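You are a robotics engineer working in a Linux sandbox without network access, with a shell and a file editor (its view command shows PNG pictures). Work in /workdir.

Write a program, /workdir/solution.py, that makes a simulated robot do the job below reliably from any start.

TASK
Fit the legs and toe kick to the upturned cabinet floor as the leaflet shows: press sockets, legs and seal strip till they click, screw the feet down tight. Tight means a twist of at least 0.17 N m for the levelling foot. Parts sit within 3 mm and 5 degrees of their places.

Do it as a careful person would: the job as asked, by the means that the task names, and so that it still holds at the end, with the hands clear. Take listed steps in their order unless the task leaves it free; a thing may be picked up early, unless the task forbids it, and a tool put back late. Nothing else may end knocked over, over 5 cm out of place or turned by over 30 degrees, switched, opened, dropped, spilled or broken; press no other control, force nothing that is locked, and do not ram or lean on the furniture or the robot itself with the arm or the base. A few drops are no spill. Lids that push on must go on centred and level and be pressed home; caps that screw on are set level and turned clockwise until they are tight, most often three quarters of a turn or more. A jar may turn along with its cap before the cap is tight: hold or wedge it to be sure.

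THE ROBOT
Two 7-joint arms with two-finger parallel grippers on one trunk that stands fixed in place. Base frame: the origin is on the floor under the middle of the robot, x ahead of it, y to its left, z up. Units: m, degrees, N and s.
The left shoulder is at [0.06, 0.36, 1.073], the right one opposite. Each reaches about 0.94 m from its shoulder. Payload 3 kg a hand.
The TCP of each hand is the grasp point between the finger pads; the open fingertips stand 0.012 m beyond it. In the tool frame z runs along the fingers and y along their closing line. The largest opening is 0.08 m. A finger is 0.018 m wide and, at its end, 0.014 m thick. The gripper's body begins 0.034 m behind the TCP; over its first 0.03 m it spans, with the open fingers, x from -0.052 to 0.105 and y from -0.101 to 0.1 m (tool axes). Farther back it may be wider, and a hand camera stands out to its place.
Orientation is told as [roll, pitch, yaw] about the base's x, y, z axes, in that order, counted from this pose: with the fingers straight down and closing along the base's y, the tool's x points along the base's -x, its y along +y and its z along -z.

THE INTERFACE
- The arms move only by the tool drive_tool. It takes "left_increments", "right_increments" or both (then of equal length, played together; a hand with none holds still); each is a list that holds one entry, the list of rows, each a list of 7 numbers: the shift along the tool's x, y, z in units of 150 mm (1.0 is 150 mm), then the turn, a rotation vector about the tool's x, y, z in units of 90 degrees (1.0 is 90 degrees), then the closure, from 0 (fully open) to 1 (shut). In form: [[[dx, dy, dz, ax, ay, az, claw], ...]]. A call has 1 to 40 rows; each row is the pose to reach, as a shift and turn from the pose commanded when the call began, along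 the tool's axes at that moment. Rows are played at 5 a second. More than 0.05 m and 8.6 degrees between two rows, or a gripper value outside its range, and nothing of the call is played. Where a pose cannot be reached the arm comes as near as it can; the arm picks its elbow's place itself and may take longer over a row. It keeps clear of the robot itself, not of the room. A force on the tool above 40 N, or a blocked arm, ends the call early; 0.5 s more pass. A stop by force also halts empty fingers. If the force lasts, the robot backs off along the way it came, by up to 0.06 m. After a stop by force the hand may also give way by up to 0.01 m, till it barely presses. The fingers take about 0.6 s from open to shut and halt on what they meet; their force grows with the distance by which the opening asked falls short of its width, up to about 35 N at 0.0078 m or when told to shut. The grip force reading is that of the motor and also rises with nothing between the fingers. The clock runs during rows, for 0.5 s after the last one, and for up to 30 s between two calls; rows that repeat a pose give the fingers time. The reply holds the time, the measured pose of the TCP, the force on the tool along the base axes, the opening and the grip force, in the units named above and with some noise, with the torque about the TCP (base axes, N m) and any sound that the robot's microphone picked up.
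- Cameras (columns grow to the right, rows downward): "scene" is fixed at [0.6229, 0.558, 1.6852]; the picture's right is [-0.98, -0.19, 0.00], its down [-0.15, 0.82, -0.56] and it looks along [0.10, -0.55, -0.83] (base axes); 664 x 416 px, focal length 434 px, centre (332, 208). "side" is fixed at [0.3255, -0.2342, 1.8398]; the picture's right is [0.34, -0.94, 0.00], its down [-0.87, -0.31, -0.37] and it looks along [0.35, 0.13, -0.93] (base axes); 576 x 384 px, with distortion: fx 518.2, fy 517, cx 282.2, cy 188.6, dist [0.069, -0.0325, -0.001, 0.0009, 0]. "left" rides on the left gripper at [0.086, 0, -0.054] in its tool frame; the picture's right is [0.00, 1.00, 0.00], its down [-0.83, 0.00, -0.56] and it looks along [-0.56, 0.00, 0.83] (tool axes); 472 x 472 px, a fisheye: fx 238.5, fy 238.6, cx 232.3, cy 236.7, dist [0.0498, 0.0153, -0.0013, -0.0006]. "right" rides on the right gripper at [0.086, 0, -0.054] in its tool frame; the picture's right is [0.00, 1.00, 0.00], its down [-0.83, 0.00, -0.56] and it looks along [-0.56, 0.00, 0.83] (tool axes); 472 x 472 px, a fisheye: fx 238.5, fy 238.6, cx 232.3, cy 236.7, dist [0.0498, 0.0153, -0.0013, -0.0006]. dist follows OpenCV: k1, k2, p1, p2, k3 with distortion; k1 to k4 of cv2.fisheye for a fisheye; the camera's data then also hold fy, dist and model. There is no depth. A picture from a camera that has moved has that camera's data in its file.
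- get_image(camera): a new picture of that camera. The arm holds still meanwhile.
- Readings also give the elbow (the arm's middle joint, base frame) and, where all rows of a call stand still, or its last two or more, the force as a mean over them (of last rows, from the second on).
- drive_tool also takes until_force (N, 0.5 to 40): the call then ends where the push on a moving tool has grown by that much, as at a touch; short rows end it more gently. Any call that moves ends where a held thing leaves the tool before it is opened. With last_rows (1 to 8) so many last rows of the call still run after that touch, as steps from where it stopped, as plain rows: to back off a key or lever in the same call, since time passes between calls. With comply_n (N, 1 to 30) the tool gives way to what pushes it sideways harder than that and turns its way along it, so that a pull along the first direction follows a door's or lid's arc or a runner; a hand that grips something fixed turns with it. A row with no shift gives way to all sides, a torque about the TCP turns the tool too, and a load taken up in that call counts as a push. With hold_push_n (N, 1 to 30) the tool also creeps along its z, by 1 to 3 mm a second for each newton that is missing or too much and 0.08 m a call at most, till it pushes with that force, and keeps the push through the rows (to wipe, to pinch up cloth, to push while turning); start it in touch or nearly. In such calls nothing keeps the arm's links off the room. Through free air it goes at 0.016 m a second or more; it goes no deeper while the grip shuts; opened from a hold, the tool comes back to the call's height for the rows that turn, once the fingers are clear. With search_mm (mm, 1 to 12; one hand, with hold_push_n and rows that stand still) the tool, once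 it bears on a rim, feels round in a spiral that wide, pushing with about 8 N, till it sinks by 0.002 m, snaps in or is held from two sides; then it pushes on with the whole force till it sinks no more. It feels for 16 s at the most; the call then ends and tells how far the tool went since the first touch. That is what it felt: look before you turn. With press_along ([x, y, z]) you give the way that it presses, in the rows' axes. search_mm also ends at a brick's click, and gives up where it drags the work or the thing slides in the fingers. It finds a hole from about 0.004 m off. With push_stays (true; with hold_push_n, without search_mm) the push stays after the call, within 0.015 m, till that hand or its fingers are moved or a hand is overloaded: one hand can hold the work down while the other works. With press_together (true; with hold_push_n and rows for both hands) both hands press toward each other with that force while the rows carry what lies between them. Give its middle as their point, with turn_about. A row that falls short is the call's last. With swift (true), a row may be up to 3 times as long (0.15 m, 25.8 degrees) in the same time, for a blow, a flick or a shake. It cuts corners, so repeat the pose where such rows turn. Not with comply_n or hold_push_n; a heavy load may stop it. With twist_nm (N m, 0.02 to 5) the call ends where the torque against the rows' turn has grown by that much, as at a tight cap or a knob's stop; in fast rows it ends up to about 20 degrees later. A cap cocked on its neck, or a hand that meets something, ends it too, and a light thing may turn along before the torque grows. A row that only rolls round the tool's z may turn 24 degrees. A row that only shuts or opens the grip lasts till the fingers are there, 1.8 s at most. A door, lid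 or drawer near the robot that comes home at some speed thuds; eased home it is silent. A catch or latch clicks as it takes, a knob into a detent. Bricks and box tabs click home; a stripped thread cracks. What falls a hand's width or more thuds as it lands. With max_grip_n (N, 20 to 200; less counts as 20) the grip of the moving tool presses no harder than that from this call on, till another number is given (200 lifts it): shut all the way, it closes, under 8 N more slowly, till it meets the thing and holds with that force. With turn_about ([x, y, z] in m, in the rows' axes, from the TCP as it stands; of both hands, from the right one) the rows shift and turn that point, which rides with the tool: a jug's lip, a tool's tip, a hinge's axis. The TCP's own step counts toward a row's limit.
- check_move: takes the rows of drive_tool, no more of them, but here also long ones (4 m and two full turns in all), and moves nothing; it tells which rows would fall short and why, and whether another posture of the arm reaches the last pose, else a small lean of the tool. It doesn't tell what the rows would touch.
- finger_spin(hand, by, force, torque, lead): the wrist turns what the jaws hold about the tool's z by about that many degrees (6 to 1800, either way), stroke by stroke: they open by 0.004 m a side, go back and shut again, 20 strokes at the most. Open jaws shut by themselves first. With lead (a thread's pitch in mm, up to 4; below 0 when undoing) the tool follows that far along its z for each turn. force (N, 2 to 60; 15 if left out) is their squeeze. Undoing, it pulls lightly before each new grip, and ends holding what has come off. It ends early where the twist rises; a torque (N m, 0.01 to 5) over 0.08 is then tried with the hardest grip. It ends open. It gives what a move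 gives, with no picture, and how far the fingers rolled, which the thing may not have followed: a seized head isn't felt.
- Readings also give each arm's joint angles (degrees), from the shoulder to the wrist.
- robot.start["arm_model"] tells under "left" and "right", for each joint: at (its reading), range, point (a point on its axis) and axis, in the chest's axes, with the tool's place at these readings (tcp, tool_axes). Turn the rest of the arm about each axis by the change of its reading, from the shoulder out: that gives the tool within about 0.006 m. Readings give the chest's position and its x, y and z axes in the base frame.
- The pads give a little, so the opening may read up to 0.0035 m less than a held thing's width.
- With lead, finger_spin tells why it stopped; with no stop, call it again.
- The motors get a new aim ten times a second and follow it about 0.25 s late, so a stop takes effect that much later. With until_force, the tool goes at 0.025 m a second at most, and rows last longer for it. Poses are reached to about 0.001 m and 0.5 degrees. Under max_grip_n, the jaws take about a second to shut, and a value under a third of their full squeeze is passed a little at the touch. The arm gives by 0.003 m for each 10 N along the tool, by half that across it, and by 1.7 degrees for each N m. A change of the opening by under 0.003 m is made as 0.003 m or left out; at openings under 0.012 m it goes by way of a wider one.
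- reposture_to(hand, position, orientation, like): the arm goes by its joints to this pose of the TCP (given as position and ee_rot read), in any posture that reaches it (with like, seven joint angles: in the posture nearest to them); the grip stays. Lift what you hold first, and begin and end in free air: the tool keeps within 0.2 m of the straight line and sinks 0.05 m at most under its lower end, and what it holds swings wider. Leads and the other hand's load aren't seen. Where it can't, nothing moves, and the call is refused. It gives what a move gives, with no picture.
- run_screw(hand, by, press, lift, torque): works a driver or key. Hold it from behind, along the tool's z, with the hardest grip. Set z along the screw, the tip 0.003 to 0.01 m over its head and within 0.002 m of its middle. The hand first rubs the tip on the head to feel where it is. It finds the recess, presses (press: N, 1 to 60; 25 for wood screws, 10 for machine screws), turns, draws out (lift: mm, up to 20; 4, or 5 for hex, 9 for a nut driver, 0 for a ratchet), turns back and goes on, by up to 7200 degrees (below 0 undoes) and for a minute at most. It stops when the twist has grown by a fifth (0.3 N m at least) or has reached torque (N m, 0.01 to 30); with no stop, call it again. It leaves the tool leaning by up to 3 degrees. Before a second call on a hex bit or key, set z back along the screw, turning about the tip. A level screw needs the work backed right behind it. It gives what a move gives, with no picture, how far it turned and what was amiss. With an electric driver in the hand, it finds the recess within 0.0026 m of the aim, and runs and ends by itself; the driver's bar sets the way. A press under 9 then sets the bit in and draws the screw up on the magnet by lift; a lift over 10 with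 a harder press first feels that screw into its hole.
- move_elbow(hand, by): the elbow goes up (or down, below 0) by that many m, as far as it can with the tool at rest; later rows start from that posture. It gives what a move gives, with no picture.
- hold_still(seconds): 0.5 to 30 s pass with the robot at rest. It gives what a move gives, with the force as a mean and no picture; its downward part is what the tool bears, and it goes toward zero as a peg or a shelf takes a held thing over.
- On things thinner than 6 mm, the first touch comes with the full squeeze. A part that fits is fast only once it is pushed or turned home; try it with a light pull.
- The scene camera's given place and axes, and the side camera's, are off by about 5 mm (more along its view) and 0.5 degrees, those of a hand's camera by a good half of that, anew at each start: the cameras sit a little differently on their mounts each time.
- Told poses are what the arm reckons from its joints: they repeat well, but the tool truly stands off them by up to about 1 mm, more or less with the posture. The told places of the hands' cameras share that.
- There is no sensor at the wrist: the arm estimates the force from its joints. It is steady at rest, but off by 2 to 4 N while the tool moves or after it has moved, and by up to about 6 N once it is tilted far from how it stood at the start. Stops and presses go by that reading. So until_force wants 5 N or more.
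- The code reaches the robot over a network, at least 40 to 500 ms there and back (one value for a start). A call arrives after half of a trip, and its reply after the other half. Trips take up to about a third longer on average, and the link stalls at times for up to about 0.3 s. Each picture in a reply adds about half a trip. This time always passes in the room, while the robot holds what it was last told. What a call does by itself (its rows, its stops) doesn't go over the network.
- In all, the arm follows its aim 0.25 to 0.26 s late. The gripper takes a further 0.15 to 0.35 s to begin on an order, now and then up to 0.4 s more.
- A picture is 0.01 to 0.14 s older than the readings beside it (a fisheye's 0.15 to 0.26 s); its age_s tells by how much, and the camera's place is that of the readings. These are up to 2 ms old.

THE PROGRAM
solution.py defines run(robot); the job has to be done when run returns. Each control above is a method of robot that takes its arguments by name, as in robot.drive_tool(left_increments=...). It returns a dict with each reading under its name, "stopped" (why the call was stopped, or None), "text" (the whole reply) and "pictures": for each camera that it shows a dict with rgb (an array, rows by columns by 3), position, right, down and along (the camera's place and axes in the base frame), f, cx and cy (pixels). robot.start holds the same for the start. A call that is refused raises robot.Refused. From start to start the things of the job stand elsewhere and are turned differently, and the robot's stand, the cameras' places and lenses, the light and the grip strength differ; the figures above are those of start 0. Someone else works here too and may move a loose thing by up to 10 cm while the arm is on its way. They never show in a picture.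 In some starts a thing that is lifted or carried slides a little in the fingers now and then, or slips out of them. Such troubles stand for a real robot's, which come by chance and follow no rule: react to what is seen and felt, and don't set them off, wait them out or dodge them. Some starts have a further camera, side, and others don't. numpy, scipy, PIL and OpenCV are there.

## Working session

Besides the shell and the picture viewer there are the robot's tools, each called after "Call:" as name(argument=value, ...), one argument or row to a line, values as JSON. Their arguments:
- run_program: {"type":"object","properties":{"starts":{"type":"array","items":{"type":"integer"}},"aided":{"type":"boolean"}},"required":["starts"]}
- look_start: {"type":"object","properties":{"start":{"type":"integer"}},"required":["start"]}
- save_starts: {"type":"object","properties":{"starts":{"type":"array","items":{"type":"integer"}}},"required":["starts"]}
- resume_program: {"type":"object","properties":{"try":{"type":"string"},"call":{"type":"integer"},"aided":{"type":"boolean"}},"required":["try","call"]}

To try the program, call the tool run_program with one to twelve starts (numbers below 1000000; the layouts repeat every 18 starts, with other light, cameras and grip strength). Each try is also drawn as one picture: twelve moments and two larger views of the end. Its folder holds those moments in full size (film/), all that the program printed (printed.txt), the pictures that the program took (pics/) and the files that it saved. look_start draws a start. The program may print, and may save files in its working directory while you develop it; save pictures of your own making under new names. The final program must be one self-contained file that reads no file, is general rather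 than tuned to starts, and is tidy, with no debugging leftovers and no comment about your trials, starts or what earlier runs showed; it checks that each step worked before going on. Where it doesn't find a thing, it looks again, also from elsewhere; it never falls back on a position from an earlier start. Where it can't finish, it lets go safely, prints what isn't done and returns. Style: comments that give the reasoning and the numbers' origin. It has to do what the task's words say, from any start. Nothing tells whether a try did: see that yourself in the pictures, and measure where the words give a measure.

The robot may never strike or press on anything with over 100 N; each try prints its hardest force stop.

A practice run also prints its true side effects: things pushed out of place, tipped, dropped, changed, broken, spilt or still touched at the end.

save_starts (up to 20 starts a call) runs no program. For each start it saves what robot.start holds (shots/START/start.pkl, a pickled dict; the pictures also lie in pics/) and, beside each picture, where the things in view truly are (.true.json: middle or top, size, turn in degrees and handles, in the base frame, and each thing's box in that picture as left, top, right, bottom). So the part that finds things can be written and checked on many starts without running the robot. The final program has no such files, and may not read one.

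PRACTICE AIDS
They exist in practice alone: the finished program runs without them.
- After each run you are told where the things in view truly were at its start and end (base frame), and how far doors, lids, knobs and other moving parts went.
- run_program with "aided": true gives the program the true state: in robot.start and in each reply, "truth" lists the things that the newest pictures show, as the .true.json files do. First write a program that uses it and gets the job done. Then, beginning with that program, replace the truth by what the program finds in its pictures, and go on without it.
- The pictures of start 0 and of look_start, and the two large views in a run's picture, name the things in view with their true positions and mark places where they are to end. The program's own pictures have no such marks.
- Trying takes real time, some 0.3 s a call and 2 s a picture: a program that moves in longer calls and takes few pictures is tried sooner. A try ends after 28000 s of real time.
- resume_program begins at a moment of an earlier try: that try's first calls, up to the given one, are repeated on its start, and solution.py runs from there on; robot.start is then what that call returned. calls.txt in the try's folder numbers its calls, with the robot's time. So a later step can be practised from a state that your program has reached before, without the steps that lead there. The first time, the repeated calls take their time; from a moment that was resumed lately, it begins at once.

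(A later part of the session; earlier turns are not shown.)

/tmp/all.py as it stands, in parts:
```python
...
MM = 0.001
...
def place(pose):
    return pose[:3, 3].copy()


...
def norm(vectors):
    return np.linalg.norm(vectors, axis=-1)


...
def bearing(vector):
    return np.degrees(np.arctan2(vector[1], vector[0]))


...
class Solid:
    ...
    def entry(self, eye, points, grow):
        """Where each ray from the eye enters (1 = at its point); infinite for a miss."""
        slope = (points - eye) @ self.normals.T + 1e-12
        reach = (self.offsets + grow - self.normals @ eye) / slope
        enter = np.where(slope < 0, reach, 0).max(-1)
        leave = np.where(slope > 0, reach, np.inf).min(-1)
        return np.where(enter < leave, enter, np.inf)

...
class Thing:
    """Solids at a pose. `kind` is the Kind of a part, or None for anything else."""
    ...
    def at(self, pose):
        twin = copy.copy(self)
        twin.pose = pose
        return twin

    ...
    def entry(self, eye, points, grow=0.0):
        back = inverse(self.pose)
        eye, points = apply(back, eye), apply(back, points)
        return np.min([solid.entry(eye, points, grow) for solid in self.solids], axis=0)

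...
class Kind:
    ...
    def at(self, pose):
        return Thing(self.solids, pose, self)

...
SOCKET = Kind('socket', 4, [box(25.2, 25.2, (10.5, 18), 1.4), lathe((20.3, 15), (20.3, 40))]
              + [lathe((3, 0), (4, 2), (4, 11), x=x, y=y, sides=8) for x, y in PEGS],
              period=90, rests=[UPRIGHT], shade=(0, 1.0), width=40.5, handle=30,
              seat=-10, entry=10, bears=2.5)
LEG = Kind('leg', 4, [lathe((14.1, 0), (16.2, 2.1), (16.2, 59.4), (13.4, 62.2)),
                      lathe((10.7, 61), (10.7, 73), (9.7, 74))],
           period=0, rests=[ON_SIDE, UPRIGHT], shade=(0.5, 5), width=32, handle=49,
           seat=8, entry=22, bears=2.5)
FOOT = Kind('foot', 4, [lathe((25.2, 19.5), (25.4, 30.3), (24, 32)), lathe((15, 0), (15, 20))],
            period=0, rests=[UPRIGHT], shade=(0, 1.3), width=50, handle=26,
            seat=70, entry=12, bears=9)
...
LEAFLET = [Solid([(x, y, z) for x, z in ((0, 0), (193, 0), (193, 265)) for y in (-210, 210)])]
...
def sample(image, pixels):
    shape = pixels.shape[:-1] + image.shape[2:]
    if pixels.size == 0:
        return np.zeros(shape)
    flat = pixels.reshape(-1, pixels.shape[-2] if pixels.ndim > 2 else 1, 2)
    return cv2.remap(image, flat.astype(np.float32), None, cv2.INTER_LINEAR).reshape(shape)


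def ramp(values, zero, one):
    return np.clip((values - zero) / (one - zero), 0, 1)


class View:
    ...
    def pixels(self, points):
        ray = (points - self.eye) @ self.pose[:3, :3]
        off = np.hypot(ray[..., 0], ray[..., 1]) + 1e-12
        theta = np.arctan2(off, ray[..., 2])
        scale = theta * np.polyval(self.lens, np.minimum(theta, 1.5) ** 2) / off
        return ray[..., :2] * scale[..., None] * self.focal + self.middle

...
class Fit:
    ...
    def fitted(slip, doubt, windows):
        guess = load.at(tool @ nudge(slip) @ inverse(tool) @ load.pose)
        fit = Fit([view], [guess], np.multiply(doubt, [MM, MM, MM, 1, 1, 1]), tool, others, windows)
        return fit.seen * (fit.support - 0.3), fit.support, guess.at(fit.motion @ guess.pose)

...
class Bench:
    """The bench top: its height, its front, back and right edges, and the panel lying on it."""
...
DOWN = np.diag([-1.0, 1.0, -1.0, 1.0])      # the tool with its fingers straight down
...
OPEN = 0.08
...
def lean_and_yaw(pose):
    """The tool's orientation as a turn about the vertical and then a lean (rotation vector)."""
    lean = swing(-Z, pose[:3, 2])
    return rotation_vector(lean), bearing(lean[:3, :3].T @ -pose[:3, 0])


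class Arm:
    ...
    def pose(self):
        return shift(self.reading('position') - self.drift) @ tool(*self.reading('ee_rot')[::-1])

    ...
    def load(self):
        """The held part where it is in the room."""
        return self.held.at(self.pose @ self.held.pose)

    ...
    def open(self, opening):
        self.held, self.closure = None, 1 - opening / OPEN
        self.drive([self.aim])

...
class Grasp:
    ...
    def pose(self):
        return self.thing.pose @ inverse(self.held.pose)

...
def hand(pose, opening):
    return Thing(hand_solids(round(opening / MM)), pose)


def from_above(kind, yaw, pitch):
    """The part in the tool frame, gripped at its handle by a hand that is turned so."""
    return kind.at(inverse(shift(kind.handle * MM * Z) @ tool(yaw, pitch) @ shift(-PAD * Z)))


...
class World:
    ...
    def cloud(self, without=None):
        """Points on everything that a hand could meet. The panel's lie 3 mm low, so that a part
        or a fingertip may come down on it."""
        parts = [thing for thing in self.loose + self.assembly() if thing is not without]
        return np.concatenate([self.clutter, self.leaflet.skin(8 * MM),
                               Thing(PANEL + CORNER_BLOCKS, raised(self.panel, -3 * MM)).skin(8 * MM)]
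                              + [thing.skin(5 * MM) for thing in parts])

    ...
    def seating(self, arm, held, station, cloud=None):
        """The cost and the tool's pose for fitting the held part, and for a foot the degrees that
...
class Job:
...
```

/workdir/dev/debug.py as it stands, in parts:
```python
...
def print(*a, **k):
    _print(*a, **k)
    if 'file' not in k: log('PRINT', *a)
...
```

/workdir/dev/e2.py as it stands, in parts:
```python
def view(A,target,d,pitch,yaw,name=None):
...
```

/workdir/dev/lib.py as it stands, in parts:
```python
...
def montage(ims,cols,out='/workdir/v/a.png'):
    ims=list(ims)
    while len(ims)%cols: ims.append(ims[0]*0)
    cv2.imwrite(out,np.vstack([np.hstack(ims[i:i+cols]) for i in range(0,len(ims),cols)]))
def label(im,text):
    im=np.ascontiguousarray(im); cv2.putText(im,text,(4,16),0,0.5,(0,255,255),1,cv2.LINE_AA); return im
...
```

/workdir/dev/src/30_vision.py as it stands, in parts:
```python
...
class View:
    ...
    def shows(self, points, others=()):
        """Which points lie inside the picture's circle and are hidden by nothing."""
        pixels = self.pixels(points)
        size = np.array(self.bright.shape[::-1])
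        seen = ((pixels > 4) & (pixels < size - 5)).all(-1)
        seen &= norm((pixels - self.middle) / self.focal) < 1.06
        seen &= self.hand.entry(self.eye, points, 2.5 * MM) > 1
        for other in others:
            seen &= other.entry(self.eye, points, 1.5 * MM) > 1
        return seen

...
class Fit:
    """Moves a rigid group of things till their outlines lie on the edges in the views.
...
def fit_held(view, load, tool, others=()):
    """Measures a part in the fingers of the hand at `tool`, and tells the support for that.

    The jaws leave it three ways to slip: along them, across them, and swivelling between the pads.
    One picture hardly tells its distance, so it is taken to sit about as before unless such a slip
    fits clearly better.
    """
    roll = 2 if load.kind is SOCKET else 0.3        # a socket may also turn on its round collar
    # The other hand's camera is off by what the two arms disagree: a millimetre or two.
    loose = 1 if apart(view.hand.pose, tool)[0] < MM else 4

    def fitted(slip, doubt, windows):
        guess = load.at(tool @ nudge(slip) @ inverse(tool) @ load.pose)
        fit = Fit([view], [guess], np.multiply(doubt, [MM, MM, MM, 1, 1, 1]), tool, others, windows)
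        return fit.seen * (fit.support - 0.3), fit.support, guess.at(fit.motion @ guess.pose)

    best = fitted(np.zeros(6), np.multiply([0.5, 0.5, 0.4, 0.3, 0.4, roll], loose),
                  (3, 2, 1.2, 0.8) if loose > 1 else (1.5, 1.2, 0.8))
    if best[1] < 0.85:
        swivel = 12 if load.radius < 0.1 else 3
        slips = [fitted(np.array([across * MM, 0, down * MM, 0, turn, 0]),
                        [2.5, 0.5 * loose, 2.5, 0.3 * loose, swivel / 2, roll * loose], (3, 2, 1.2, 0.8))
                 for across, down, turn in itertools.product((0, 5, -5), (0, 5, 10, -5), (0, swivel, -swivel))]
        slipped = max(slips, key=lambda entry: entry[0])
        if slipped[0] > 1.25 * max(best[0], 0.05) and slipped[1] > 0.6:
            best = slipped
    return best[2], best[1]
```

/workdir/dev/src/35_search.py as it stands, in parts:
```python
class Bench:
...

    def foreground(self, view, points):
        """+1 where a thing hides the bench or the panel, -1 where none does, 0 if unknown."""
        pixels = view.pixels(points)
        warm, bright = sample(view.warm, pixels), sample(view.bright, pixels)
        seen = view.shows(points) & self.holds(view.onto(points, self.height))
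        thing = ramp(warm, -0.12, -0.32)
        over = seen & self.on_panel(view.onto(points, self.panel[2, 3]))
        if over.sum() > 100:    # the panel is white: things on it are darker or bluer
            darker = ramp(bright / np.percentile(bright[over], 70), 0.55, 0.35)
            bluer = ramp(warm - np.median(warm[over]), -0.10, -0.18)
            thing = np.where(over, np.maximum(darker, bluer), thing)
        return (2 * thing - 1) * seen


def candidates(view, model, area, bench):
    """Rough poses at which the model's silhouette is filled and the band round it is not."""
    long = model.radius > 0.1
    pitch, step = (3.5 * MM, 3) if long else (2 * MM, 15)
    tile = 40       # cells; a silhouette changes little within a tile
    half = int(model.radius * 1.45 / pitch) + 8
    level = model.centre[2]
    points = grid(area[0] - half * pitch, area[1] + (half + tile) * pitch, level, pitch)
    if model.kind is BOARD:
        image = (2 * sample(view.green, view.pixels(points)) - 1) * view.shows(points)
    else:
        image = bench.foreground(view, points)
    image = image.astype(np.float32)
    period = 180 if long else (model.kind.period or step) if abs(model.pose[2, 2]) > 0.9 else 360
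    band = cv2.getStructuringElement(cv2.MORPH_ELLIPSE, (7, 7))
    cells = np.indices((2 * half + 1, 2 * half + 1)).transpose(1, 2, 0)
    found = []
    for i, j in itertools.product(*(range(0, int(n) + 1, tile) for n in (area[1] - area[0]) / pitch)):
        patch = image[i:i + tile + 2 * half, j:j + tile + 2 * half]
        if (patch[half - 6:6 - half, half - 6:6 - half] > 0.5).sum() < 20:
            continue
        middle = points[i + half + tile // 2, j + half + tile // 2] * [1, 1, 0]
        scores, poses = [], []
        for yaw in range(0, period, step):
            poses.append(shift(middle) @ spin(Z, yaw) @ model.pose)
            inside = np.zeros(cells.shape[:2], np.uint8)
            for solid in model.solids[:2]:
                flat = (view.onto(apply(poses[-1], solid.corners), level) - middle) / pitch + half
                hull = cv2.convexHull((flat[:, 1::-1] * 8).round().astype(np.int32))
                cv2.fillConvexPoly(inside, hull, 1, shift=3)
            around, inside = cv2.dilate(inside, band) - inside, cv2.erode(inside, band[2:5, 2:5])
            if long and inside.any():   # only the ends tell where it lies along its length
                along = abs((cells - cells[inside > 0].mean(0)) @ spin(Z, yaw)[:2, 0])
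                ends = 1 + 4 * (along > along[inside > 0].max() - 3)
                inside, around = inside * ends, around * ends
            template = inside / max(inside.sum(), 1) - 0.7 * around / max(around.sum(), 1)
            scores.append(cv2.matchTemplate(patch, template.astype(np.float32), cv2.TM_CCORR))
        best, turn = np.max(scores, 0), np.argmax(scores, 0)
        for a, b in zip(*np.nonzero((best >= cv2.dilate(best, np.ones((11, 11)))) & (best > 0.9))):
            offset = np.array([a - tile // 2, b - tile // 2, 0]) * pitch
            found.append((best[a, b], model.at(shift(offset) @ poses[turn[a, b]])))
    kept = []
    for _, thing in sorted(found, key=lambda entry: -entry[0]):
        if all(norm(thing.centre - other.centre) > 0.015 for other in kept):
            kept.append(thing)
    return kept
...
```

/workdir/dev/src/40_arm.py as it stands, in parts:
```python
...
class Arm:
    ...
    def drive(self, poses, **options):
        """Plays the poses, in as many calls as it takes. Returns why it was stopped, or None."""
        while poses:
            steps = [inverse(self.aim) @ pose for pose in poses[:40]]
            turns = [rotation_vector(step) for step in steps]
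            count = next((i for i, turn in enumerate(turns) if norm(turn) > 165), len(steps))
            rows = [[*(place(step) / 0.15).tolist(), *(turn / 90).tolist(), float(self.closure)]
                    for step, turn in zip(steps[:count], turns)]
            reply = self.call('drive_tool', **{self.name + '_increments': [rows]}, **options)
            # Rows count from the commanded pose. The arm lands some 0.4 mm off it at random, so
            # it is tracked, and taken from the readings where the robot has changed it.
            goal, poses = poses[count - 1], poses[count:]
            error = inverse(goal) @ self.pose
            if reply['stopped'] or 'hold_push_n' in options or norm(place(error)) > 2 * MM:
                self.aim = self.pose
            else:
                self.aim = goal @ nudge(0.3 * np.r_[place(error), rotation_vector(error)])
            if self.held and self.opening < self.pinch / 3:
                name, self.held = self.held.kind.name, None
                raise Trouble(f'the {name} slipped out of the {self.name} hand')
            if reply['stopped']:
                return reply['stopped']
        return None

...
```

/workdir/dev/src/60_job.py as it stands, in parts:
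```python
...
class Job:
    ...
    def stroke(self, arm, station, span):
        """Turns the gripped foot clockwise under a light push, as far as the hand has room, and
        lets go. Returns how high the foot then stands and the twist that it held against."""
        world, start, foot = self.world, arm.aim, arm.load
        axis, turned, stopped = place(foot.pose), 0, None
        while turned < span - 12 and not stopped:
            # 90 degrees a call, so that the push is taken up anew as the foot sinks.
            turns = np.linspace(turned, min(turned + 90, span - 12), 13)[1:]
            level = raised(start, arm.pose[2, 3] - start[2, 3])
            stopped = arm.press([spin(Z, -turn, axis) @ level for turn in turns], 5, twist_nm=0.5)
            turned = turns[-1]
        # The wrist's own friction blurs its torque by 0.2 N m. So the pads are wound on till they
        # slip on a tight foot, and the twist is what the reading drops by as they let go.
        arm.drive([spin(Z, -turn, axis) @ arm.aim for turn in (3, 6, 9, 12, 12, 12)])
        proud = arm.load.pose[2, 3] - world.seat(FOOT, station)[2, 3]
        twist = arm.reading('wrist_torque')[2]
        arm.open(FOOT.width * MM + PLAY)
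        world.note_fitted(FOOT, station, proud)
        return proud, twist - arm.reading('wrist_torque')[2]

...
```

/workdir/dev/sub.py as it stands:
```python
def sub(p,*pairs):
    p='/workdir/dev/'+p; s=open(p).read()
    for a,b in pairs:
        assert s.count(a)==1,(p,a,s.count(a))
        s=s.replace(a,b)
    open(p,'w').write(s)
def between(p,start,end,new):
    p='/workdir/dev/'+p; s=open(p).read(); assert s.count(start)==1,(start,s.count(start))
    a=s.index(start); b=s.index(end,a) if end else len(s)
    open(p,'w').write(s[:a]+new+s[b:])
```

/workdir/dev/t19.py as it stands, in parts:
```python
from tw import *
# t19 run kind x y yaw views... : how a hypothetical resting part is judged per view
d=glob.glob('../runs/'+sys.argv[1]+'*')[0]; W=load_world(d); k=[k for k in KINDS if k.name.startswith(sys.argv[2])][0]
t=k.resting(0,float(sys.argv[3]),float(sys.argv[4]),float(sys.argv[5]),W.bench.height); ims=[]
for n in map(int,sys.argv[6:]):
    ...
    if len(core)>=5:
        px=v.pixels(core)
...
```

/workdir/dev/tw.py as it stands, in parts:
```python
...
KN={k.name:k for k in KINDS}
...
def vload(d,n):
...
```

View /workdir/v/a.png

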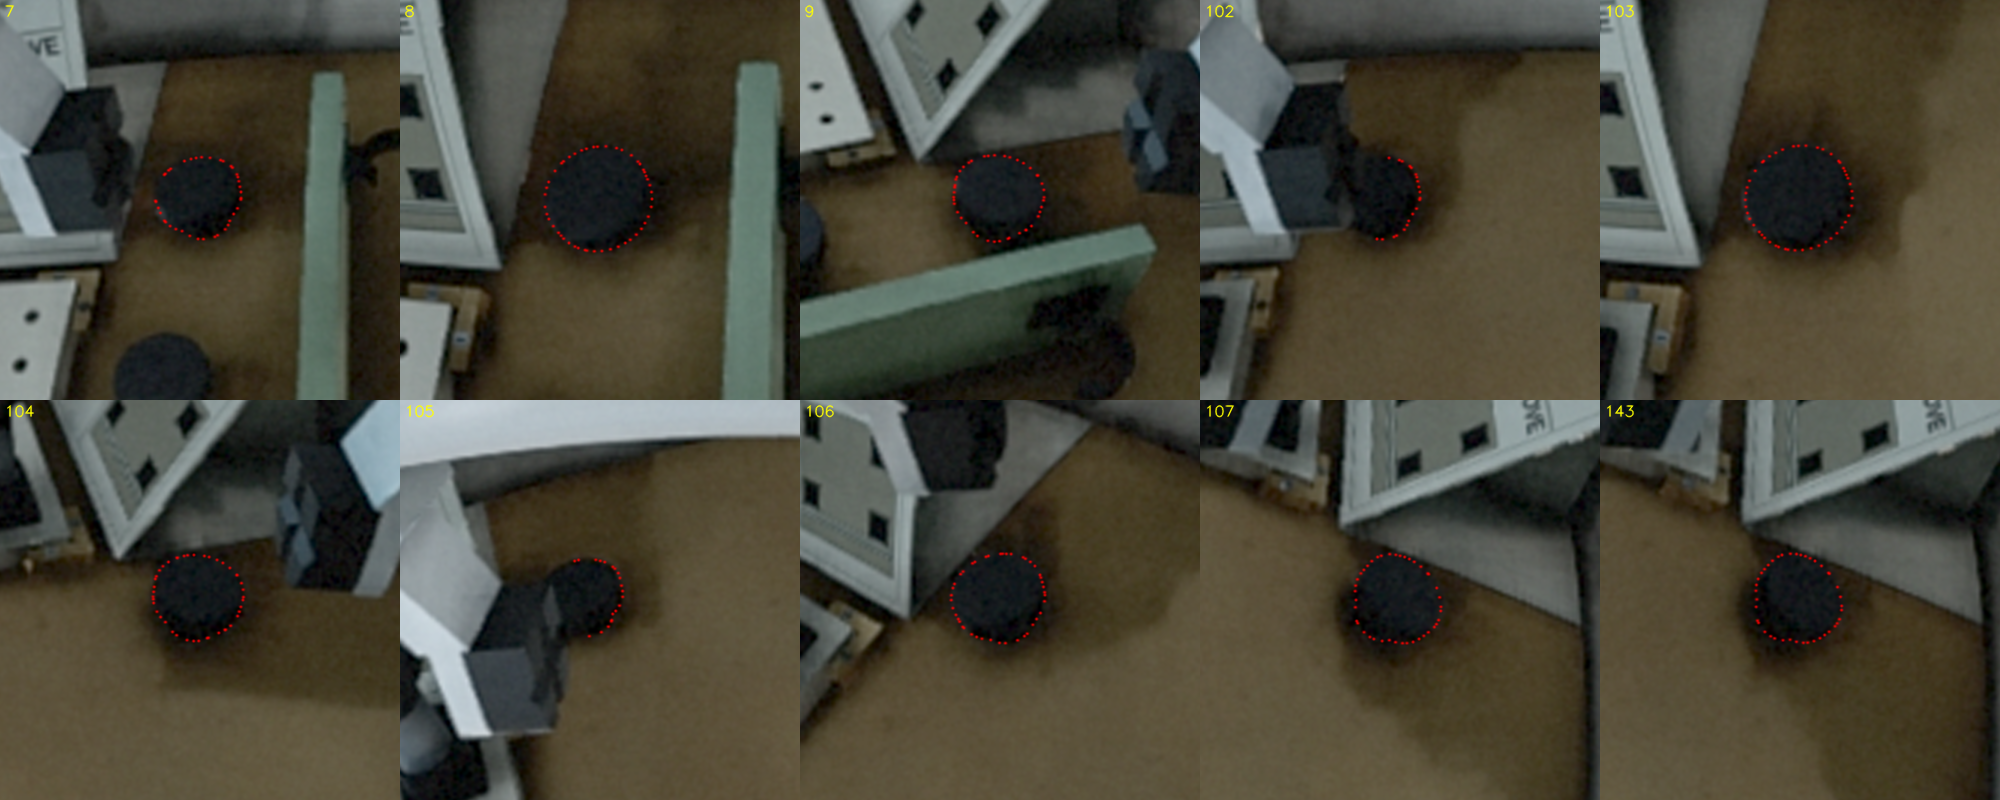

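```bash
cd /workdir/dev; cat > t20.py <<'EOF'
from tw import *
d=glob.glob('../runs/'+sys.argv[1]+'*')[0]; ims=[]
for n in map(int,sys.argv[2:]):
    v=vload(d,n)
    fg=ramp(v.warm,-0.12,-0.32)
    a=cv2.rotate((255*(v.rgb[...,::-1]/255.)**0.6).astype(np.uint8),cv2.ROTATE_180); b=cv2.rotate(cv2.applyColorMap((255*ramp(v.warm,-1,0.5)).astype(np.uint8),cv2.COLORMAP_JET),cv2.ROTATE_180)
    c=cv2.rotate(np.dstack([fg*255]*3).astype(np.uint8),cv2.ROTATE_180)
    ims+=[label(a,str(n)),b,c]
montage(ims,3)
v=vload(d,103)
for x,y in [(0.868,-0.289),(0.868,-0.322),(0.868,-0.33),(0.868,-0.35),(0.868,-0.40),(0.91,-0.289),(0.93,-0.289),(0.83,-0.289),(0.80,-0.289),(0.868,-0.25)]:
    p=v.pixels(np.array([[x,y,0.72]])); print(x,y,sample(cv2.GaussianBlur(v.rgb,(0,0),1.5),p),sample(v.warm,p))
EOF
python3 t20.py 026_start1 8 103 18
```

```text
0.868 -0.289 [[2.98 4.33 5.49]] [-1.58]
0.868 -0.322 [[14.18  9.66  3.39]] [-0.17]
0.868 -0.33 [[25.67 19.58  8.22]] [0.05]
0.868 -0.35 [[52.96 44.73 26.89]] [-0.06]
0.868 -0.4 [[54.51 45.48 26.36]] [-0.01]
0.91 -0.289 [[10.51  8.11  4.51]] [-0.44]
0.93 -0.289 [[18.64 12.68  4.53]] [-0.01]
0.83 -0.289 [[38.07 30.54 15.93]] [0.01]
0.8 -0.289 [[46.18 36.68 19.99]] [0.04]
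0.868 -0.25 [[9.85 7.95 5.74]] [-0.63]
```

View /workdir/v/a.png

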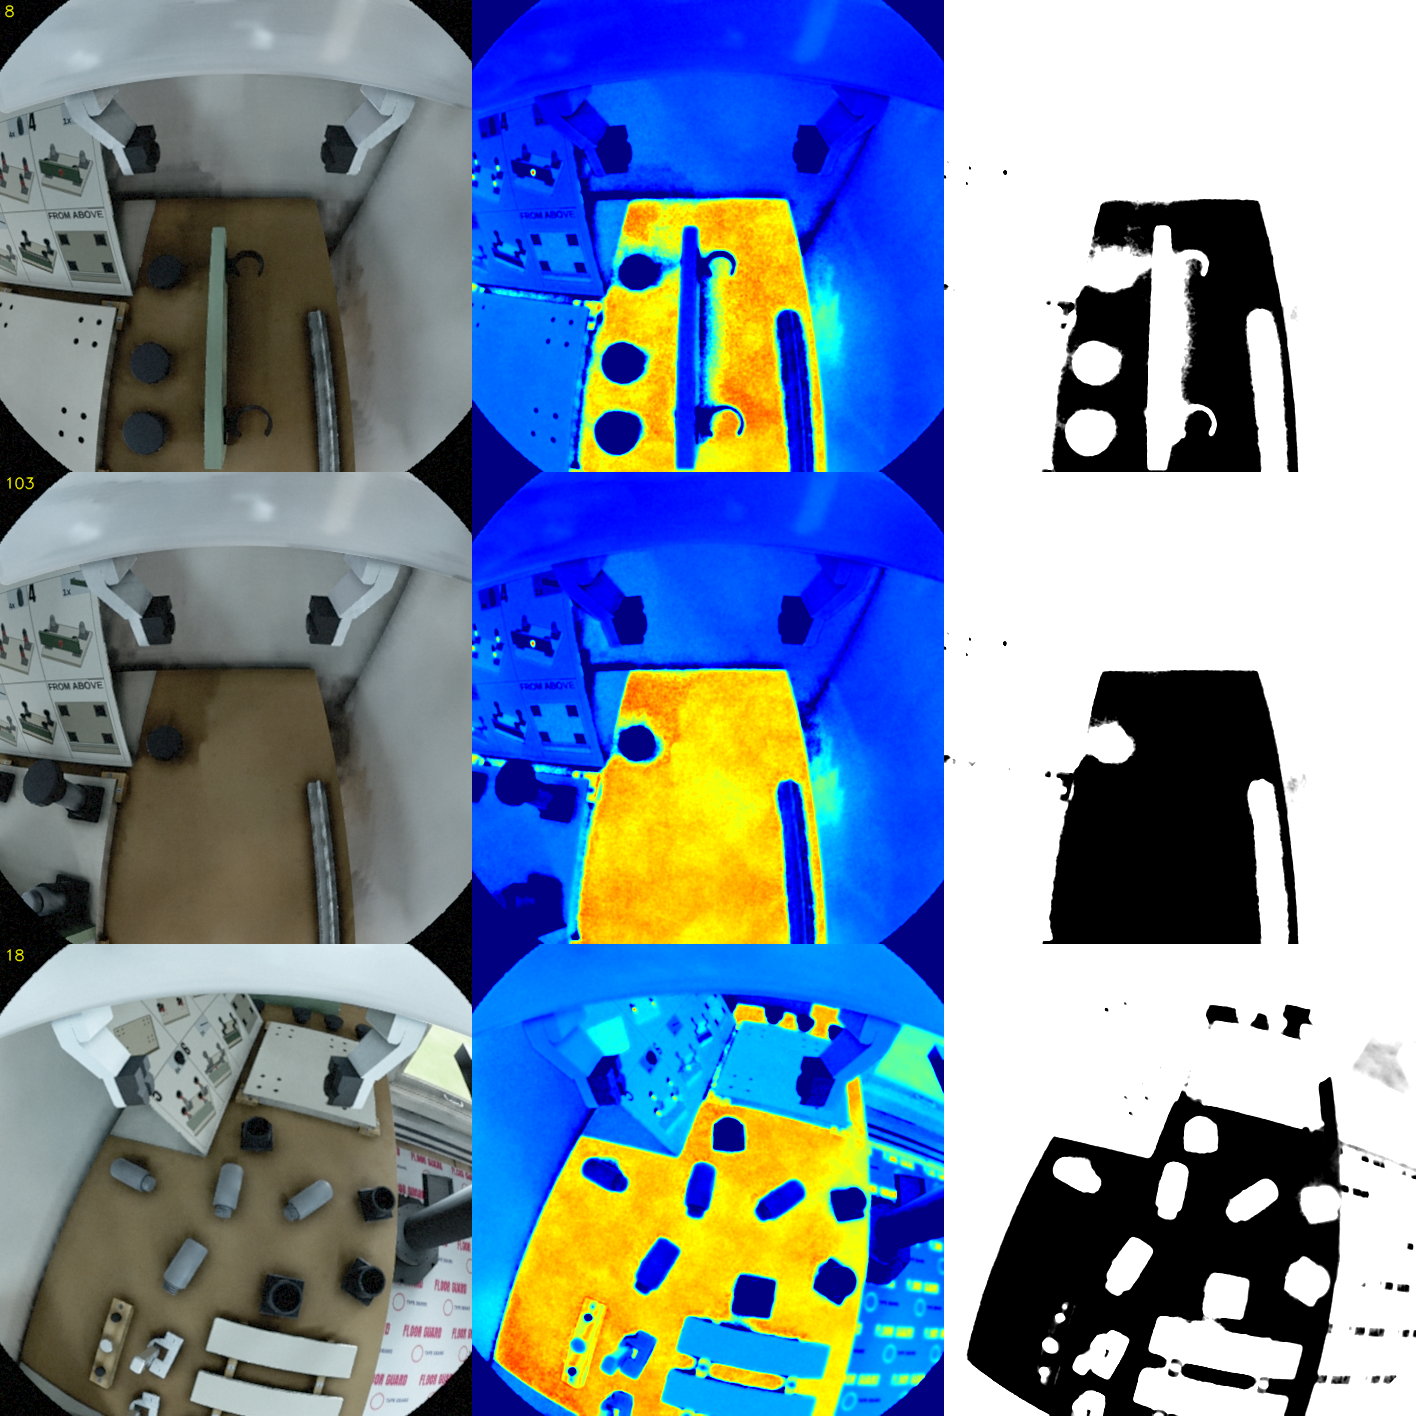

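```bash
cd /workdir/dev; python3 - <<'EOF'
from sub import *
sub('src/35_search.py',
("""    def foreground(self, view, points):
        \"\"\"+1 where a thing hides the bench or the panel, -1 where none does, 0 if unknown.\"\"\"
""","""    def foreground(self, view, points, warmth=-0.22):
        \"\"\"+1 where a thing (colder than that) hides the bench or the panel, -1 where none does,
        0 if unknown.\"\"\"
"""),
("thing = ramp(warm, -0.12, -0.32)","thing = ramp(warm, warmth + 0.1, warmth - 0.1)"),
("""        image = (2 * sample(view.green, view.pixels(points)) - 1) * view.shows(points)
    else:
        image = bench.foreground(view, points)
    image = image.astype(np.float32)
""","""        images = [(2 * sample(view.green, view.pixels(points)) - 1) * view.shows(points)]
    else:   # a deep shadow is as cold as a grey part, but a black part in it is colder still
        images = [bench.foreground(view, points, warmth) for warmth in (-0.22, -0.75)]
    images = np.array(images, np.float32)
"""),
("""        patch = image[i:i + tile + 2 * half, j:j + tile + 2 * half]
        if (patch[half - 6:6 - half, half - 6:6 - half] > 0.5).sum() < 20:
""","""        patches = images[:, i:i + tile + 2 * half, j:j + tile + 2 * half]
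        if (patches[0, half - 6:6 - half, half - 6:6 - half] > 0.5).sum() < 20:
"""),
("""            scores.append(cv2.matchTemplate(patch, template.astype(np.float32), cv2.TM_CCORR))
""","""            scores.append(np.max([cv2.matchTemplate(patch, template.astype(np.float32), cv2.TM_CCORR)
                                  for patch in patches], axis=0))
"""))
sub('src/30_vision.py',
("seen &= self.hand.entry(self.eye, points, 2.5 * MM) > 1","seen &= self.hand.entry(self.eye, points, 1.2 * MM) > 1"),
("return fit.seen * (fit.support - 0.3), fit.support, guess.at(fit.motion @ guess.pose)","return guess.at(fit.motion @ guess.pose), fit.support"),
("    if best[1] < 0.85:","    if best[1] < 0.65:"),
("""        slipped = max(slips, key=lambda entry: entry[0])
        if slipped[0] > 1.25 * max(best[0], 0.05) and slipped[1] > 0.6:
            best = slipped
    return best[2], best[1]""","""        slipped = max(slips, key=lambda entry: entry[1])
        if slipped[1] > max(best[1] + 0.25, 0.7):
            best = slipped
    return best"""))
EOF
python3 t19.py 026_start1 foot 0.868 -0.289 0 7 8 9 102 103 104 105 106 107 143 | sed 's/moved.*cands/cands/'
cat > t17.py <<'EOF'
from tw import *
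# narrow-fit support at the true (nominal) hold for all held views whose truth error is small
for d in sys.argv[1:]:
  d=glob.glob('../runs/'+d+'*')[0]; out=[]
  for f in sorted(glob.glob(d+'/v*.pkl')):
    n=int(f[-7:-4]); r=pickle.load(open(f,'rb'))
    if r['held']:
        v=vload(d,n); T=r['pose']; k=v.held.kind
        e=min(norm(np.array(t['centre'])-v.held.centre) for t in r['truth'])*1000
        if k is LEG and abs(r['held'][1][2,2])<0.7: continue
        fit=Fit([v],[v.held],[.5*MM,.5*MM,.4*MM,.3,.4,2 if k is SOCKET else .3],T,windows=(1.5,1.2,.8))
        out.append(f'{n}{r["name"][0]} {k.name[:3]} e{e:.0f} {fit.seen:.2f}/{fit.support:.2f}')
  print(' | '.join(out))
EOF
python3 t17.py 025 026_start0 026_start1
```

```text
7 seen 1.00 sup 0.87 cands [array([0., 0.])]
8 seen 1.00 sup 0.87 cands [array([0., 0.])]
9 seen 1.00 sup 0.80 cands [array([0., 0.])]
102 seen 0.60 sup 0.83 cands [array([-0.  , -0.01])]
103 seen 1.00 sup 0.86 cands [array([0., 0.])]
104 seen 1.00 sup 0.83 cands [array([ 0., -0.])]
105 seen 0.70 sup 1.00 cands [array([-0., -0.])]
106 seen 1.00 sup 0.94 cands [array([ 0., -0.])]
107 seen 1.00 sup 0.73 cands [array([0., 0.])]
143 seen 1.00 sup 0.75 cands [array([0., 0.])]
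20l soc e1 0.62/0.84 | 21l soc e1 0.64/0.91 | 24r soc e1 0.66/0.94 | 25r soc e1 0.64/0.93 | 28l soc e2 0.64/0.85 | 29l soc e2 0.62/0.79 | 32r soc e1 0.61/0.97 | 33r soc e1 0.63/0.98 | 45r leg e2 0.74/0.91 | 46r leg e2 0.73/0.87 | 52r leg e2 0.63/0.88 | 53r leg e2 0.63/0.74 | 59r leg e1 0.63/0.83 | 60r leg e1 0.63/0.91 | 66r leg e3 0.71/0.74 | 67r leg e1 0.70/0.79 | 70r toe e1 0.41/0.78 | 71r toe e1 0.42/0.73 | 72r toe e3 0.41/0.59 | 73r toe e2 0.41/0.70 | 74r toe e5 0.42/0.49 | 75r toe e9 0.41/0.38 | 76r toe e1 0.43/0.80 | 86r foo e1 0.72/0.86 | 87r foo e2 0.72/0.88 | 90r foo e0 0.70/0.85 | 91r foo e1 0.71/0.93 | 94r foo e1 0.70/0.87 | 95r foo e1 0.71/0.68 | 98r foo e1 0.82/0.80 | 100r foo e1 0.70/0.88 | 101r foo e1 0.71/0.81 | 102r foo e2 0.71/0.88 | 105r sea e2 0.41/1.00 | 106r sea e2 0.41/0.97
20l soc e2 0.63/0.97 | 21l soc e2 0.63/0.91 | 23r soc e2 0.66/0.91 | 24r soc e2 0.65/0.86 | 26l soc e1 0.66/0.74 | 27l soc e1 0.63/0.96 | 38l soc e2 0.67/0.83 | 40r soc e1 0.63/0.92 | 41r soc e1 0.63/0.99 | 44r leg e1 0.73/0.68 | 45r leg e5 0.74/0.69 | 46r leg e2 0.73/0.78 | 49r leg e1 0.68/0.83 | 50r leg e1 0.67/0.87 | 53l leg e1 0.60/0.94 | 54l leg e2 0.59/0.70 | 55l leg e10 0.76/0.67 | 56l leg e18 0.86/0.67 | 57l leg e20 0.87/0.25 | 58l leg e12 0.79/0.73 | 60l leg e2 0.62/0.86 | 61l leg e2 0.62/0.76 | 62l leg e9 0.77/0.74 | 66r leg e2 0.68/0.84 | 67r leg e2 0.67/0.78 | 69r toe e2 0.43/0.81 | 70r toe e1 0.43/0.73 | 72r foo e2 0.70/0.87 | 73r foo e3 0.71/0.82
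38l soc e1 0.62/0.87 | 39l soc e1 0.62/0.90 | 41r soc e1 0.62/0.95 | 42r soc e1 0.63/0.96 | 44l soc e0 0.62/0.81 | 45l soc e0 0.61/0.88 | 51l soc e1 0.62/0.91 | 52l soc e1 0.62/0.80 | 55r leg e1 0.65/0.69 | 56r leg e7 0.75/0.61 | 57r leg e1 0.63/0.93 | 60r leg e1 0.63/0.81 | 61r leg e2 0.62/0.82 | 62r leg e12 0.80/0.68 | 63r leg e14 0.85/0.68 | 64r leg e14 0.83/0.73 | 66r leg e1 0.63/0.91 | 67r leg e0 0.65/0.72 | 68r leg e3 0.67/0.86 | 71r leg e0 0.64/0.76 | 72r leg e3 0.65/0.87 | 76r leg e1 0.65/0.81 | 77r leg e1 0.66/0.75 | 79r toe e1 0.43/0.82 | 80r toe e1 0.43/0.78 | 82r foo e1 0.69/0.86 | 83r foo e1 0.69/0.83 | 85r foo e2 0.72/0.85 | 86r foo e1 0.70/0.72 | 88r foo e2 0.71/0.87 | 89r foo e1 0.71/0.73 | 145r foo e2 0.74/0.82 | 146r foo e2 0.76/0.81 | 148r sea e1 0.40/0.96 | 149r sea e1 0.40/0.78
```

```bash
cd /workdir/dev; W=200 ./C 026_start0 428 437 | sed 's/hold_push_n/hp/; s/twist_nm/tw/; s/F \[.*J/J/' | cut -c1-175; cat > st.py <<'EOF'
from tw import *
class FakeRobot:
    Refused=RuntimeError
    def __init__(s):
        s.start={'chest position':[0,0,1.0731]}
        for n in ('left','right'): s.start.update({n+'_position':np.array([0.6,0.56 if n=='left' else -0.43,1.02]),n+'_ee_rot':[0,0,0],n+'_opening':0.08})
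def load_job(run,call):
    d=pickle.load(open(glob.glob(f'../runs/{run}*/s{call}.pkl')[0],'rb')); job=Job(FakeRobot())
    th=lambda t: t and KN[t[0]].at(t[1])
    b=Bench.__new__(Bench); vars(b).update(d['bench']); w=job.world=World(b,Thing(LEAFLET,d['leaflet']))
    w.clutter=d['clutter']; w.loose=[th(t) for t in d['loose']]; w.fitted={(KN[k],st):KN[k].at(p) for (k,st),p in d['fitted'].items()}
    w.done={(KN[k],st) for k,st in d['done']}
    for a,e in zip(job.arms,d['arms']):
        vars(a).update(e); a.held=th(e['held'])
        a.readings[a.name+'_position']=place(a.aim)+a.drift; a.readings[a.name+'_ee_rot']=Rotation.from_matrix(a.aim[:3,:3]@DOWN[:3,:3]).as_euler('xyz',degrees=True); a.readings[a.name+'_opening']=a.pinch if a.held else (1-a.closure)*OPEN
    job.active=getattr(job,d['active']); return job
def pp(T):
    l,y=lean_and_yaw(T); return f"{place(T)*1000} lean {l[:2]} yaw {y:.1f}"
EOF
cat > t21.py <<'EOF'
from st import *
job=load_job('026_start0',433); w=job.world; foot=w.fitted.pop((FOOT,0)); cloud=w.cloud()
for arm in job.arms:
    for pitch in range(-30,31,5):
        c,p,s=w.seating(arm,from_above(FOOT,0,pitch),0,cloud); print(arm.name,pitch,round(c,1),s,p is not None and pp(p))
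print(place(w.leaflet.pose),bearing(w.leaflet.pose[:,0]))
EOF
python3 t21.py
```

```text
[ 428 741.9] look 73 right HELD r foot err(tool) [-2. -0.2 2.2] tilt 0 vs 0 yaw 34
[ 428 741.9] hold 73 foot moved [ 0.3 0. -0.5] 0.4 sup 0.79
[ 428 741.9] fit sight_seat [73] 9 step [ 0.64 0.6 -0.04 0. 0. -0.16] spread [0.24 0.21 0.32 0. 0. 0.09] seen 0.31 sup 0.77
[ 429 745.2] . r 14 {'until_force': 6} [772.6 10.1 849.4] [0.1, 0.7, -150.3] J [ 20 70 17 42 -17 70 -177] Ey -0.22 sw 16 {'stops so far': '2, th
[ 429 745.2] < set_on [772.58 9.9 838.04] lean [ 0.29 -0.5 ] yaw -150.3 0.7s z 849.4
[ 430 748.2] . r 12 {'hp': 5, 'tw': 0.5} [773.3 9.1 848.1] [0.0, 0.7, 119.7] J [ 25 70 6 39 -7 71 -90] Ey -0.21 sw 6 {'stops so 
[ 431 751.2] . r 12 {'hp': 5, 'tw': 0.5} [773.3 10.1 847.7] [0.1, 0.9, 86.9] J [ 27 73 3 33 -4 74 -58] Ey -0.21 sw 3 {'stops so 
[ 432 753.0] . r 6 [773. 10. 847.6] [0.0, 1.0, 74.6] J [ 27 73 2 33 -2 74 -46] Ey -0.21 sw 1 {'stops so far': '2, the hardest at 43 N'} 
[ 433 755.0] . r 1 [773. 9.9 847.6] [-0.1, 0.9, 74.6] J [ 27 72 2 35 -2 73 -46] Ey -0.21 sw 1 {'stops so far': '2, the hardest at 43 N'} 
[ 433 755.0] stroke 135 proud 9.5 twist 0.01
[ 433 755.0] ADVANCE foot 0
[ 433 755.0] > screw_down 0
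[ 433 755.0] PRINT Trouble: no free way for the right arm.
[ 433 755.0] > back_off
[ 434 757.4] . r 1 [773. 9.9 847.6] [-0.1, 0.9, 74.6] J [ 27 72 2 35 -2 73 -46] Ey -0.21 sw 1 {'stops so far': '2, the hardest at 43 N'} 
[ 435 758.5] . r 3 [771.8 12.6 894.8] [0.3, 1.0, 74.6] J [ 27 72 2 28 -3 80 -46] Ey -0.21 sw 2 {'stops so far': '2, the hardest at 43 N'} 
[ 436 759.5] . r 2 [773.5 11.3 897.6] [-0.1, 0.8, 75.1] J [ 27 70 2 32 -3 79 -47] Ey -0.21 sw 2 {'stops so far': '2, the hardest at 43 N'} 
[ 436 759.5] ADVANCE foot 0
[ 436 759.5] > screw_down 0
[ 436 759.5] PRINT Trouble: no free way for the right arm.
[ 436 759.5] > back_off
[ 437 761.9] . r 1 [773.6 11.2 897.8] [-0.1, 0.8, 75.1] J [ 27 70 2 32 -3 79 -47] Ey -0.21 sw 2 {'stops so far': '2, the hardest at 43 N'} 
left -30 50.7 150 [771.75   8.9  838.35] lean [ 21.12 -21.31] yaw 44.7
left -25 44.8 150 [771.95   9.1  838.5 ] lean [ 17.6  -17.76] yaw 44.7
left -20 37.8 165 [772.17   9.31 838.62] lean [ 14.08 -14.2 ] yaw 44.7
left -15 32.0 150 [772.24   9.74 838.72] lean [  7.44 -13.02] yaw 29.7
left -10 26.4 150 [772.51   9.89 838.79] lean [ 4.96 -8.68] yaw 29.7
left -5 20.9 165 [772.79  10.05 838.84] lean [ 2.48 -4.34] yaw 29.7
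left 0 14.5 240 [773.08  10.22 838.85] lean [0. 0.] yaw 29.7
left 5 32.2 120 [773.08   9.89 838.84] lean [ 5.   -0.02] yaw -90.3
left 10 39.3 90 [772.75   9.65 838.79] lean [ 8.64 -5.04] yaw -120.3
left 15 45.3 90 [772.59   9.38 838.72] lean [12.96 -7.56] yaw -120.3
left 20 51.3 90 [772.43   9.11 838.62] lean [ 17.28 -10.08] yaw -120.3
left 25 57.2 75 [771.95   9.1  838.5 ] lean [ 17.6  -17.76] yaw -135.3
left 30 63.1 75 [771.75   8.9  838.35] lean [ 21.12 -21.31] yaw -135.3
right -30 50.9 135 [773.07   8.34 838.35] lean [30.   -0.13] yaw 89.7
right -25 44.9 135 [773.07   8.63 838.5 ] lean [25.   -0.11] yaw 89.7
right -20 39.2 135 [773.07   8.93 838.62] lean [20.   -0.09] yaw 89.7
right -15 32.7 150 [773.07   9.25 838.72] lean [15.   -0.07] yaw 89.7
right -10 28.0 135 [772.91   9.59 838.79] lean [ 9.65 -2.63] yaw 74.7
right -5 25.2 135 [772.99   9.9  838.84] lean [ 4.82 -1.32] yaw 74.7
right 0 18.5 255 [773.08  10.22 838.85] lean [0. 0.] yaw 179.7
right 5 34.2 90 [772.79  10.05 838.84] lean [ 2.48 -4.34] yaw -150.3
right 10 37.8 90 [772.51   9.89 838.79] lean [ 4.96 -8.68] yaw -150.3
right 15 43.7 90 [772.24   9.74 838.72] lean [  7.44 -13.02] yaw -150.3
right 20 54.2 75 [771.96   9.58 838.62] lean [  9.92 -17.36] yaw -150.3
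right 25 60.2 75 [771.7    9.43 838.5 ] lean [ 12.4  -21.71] yaw -150.3
right 30 66.2 75 [771.45   9.29 838.35] lean [ 14.88 -26.05] yaw -150.3
[ 0.84 -0.03  0.72] -0.2656932201447457
```

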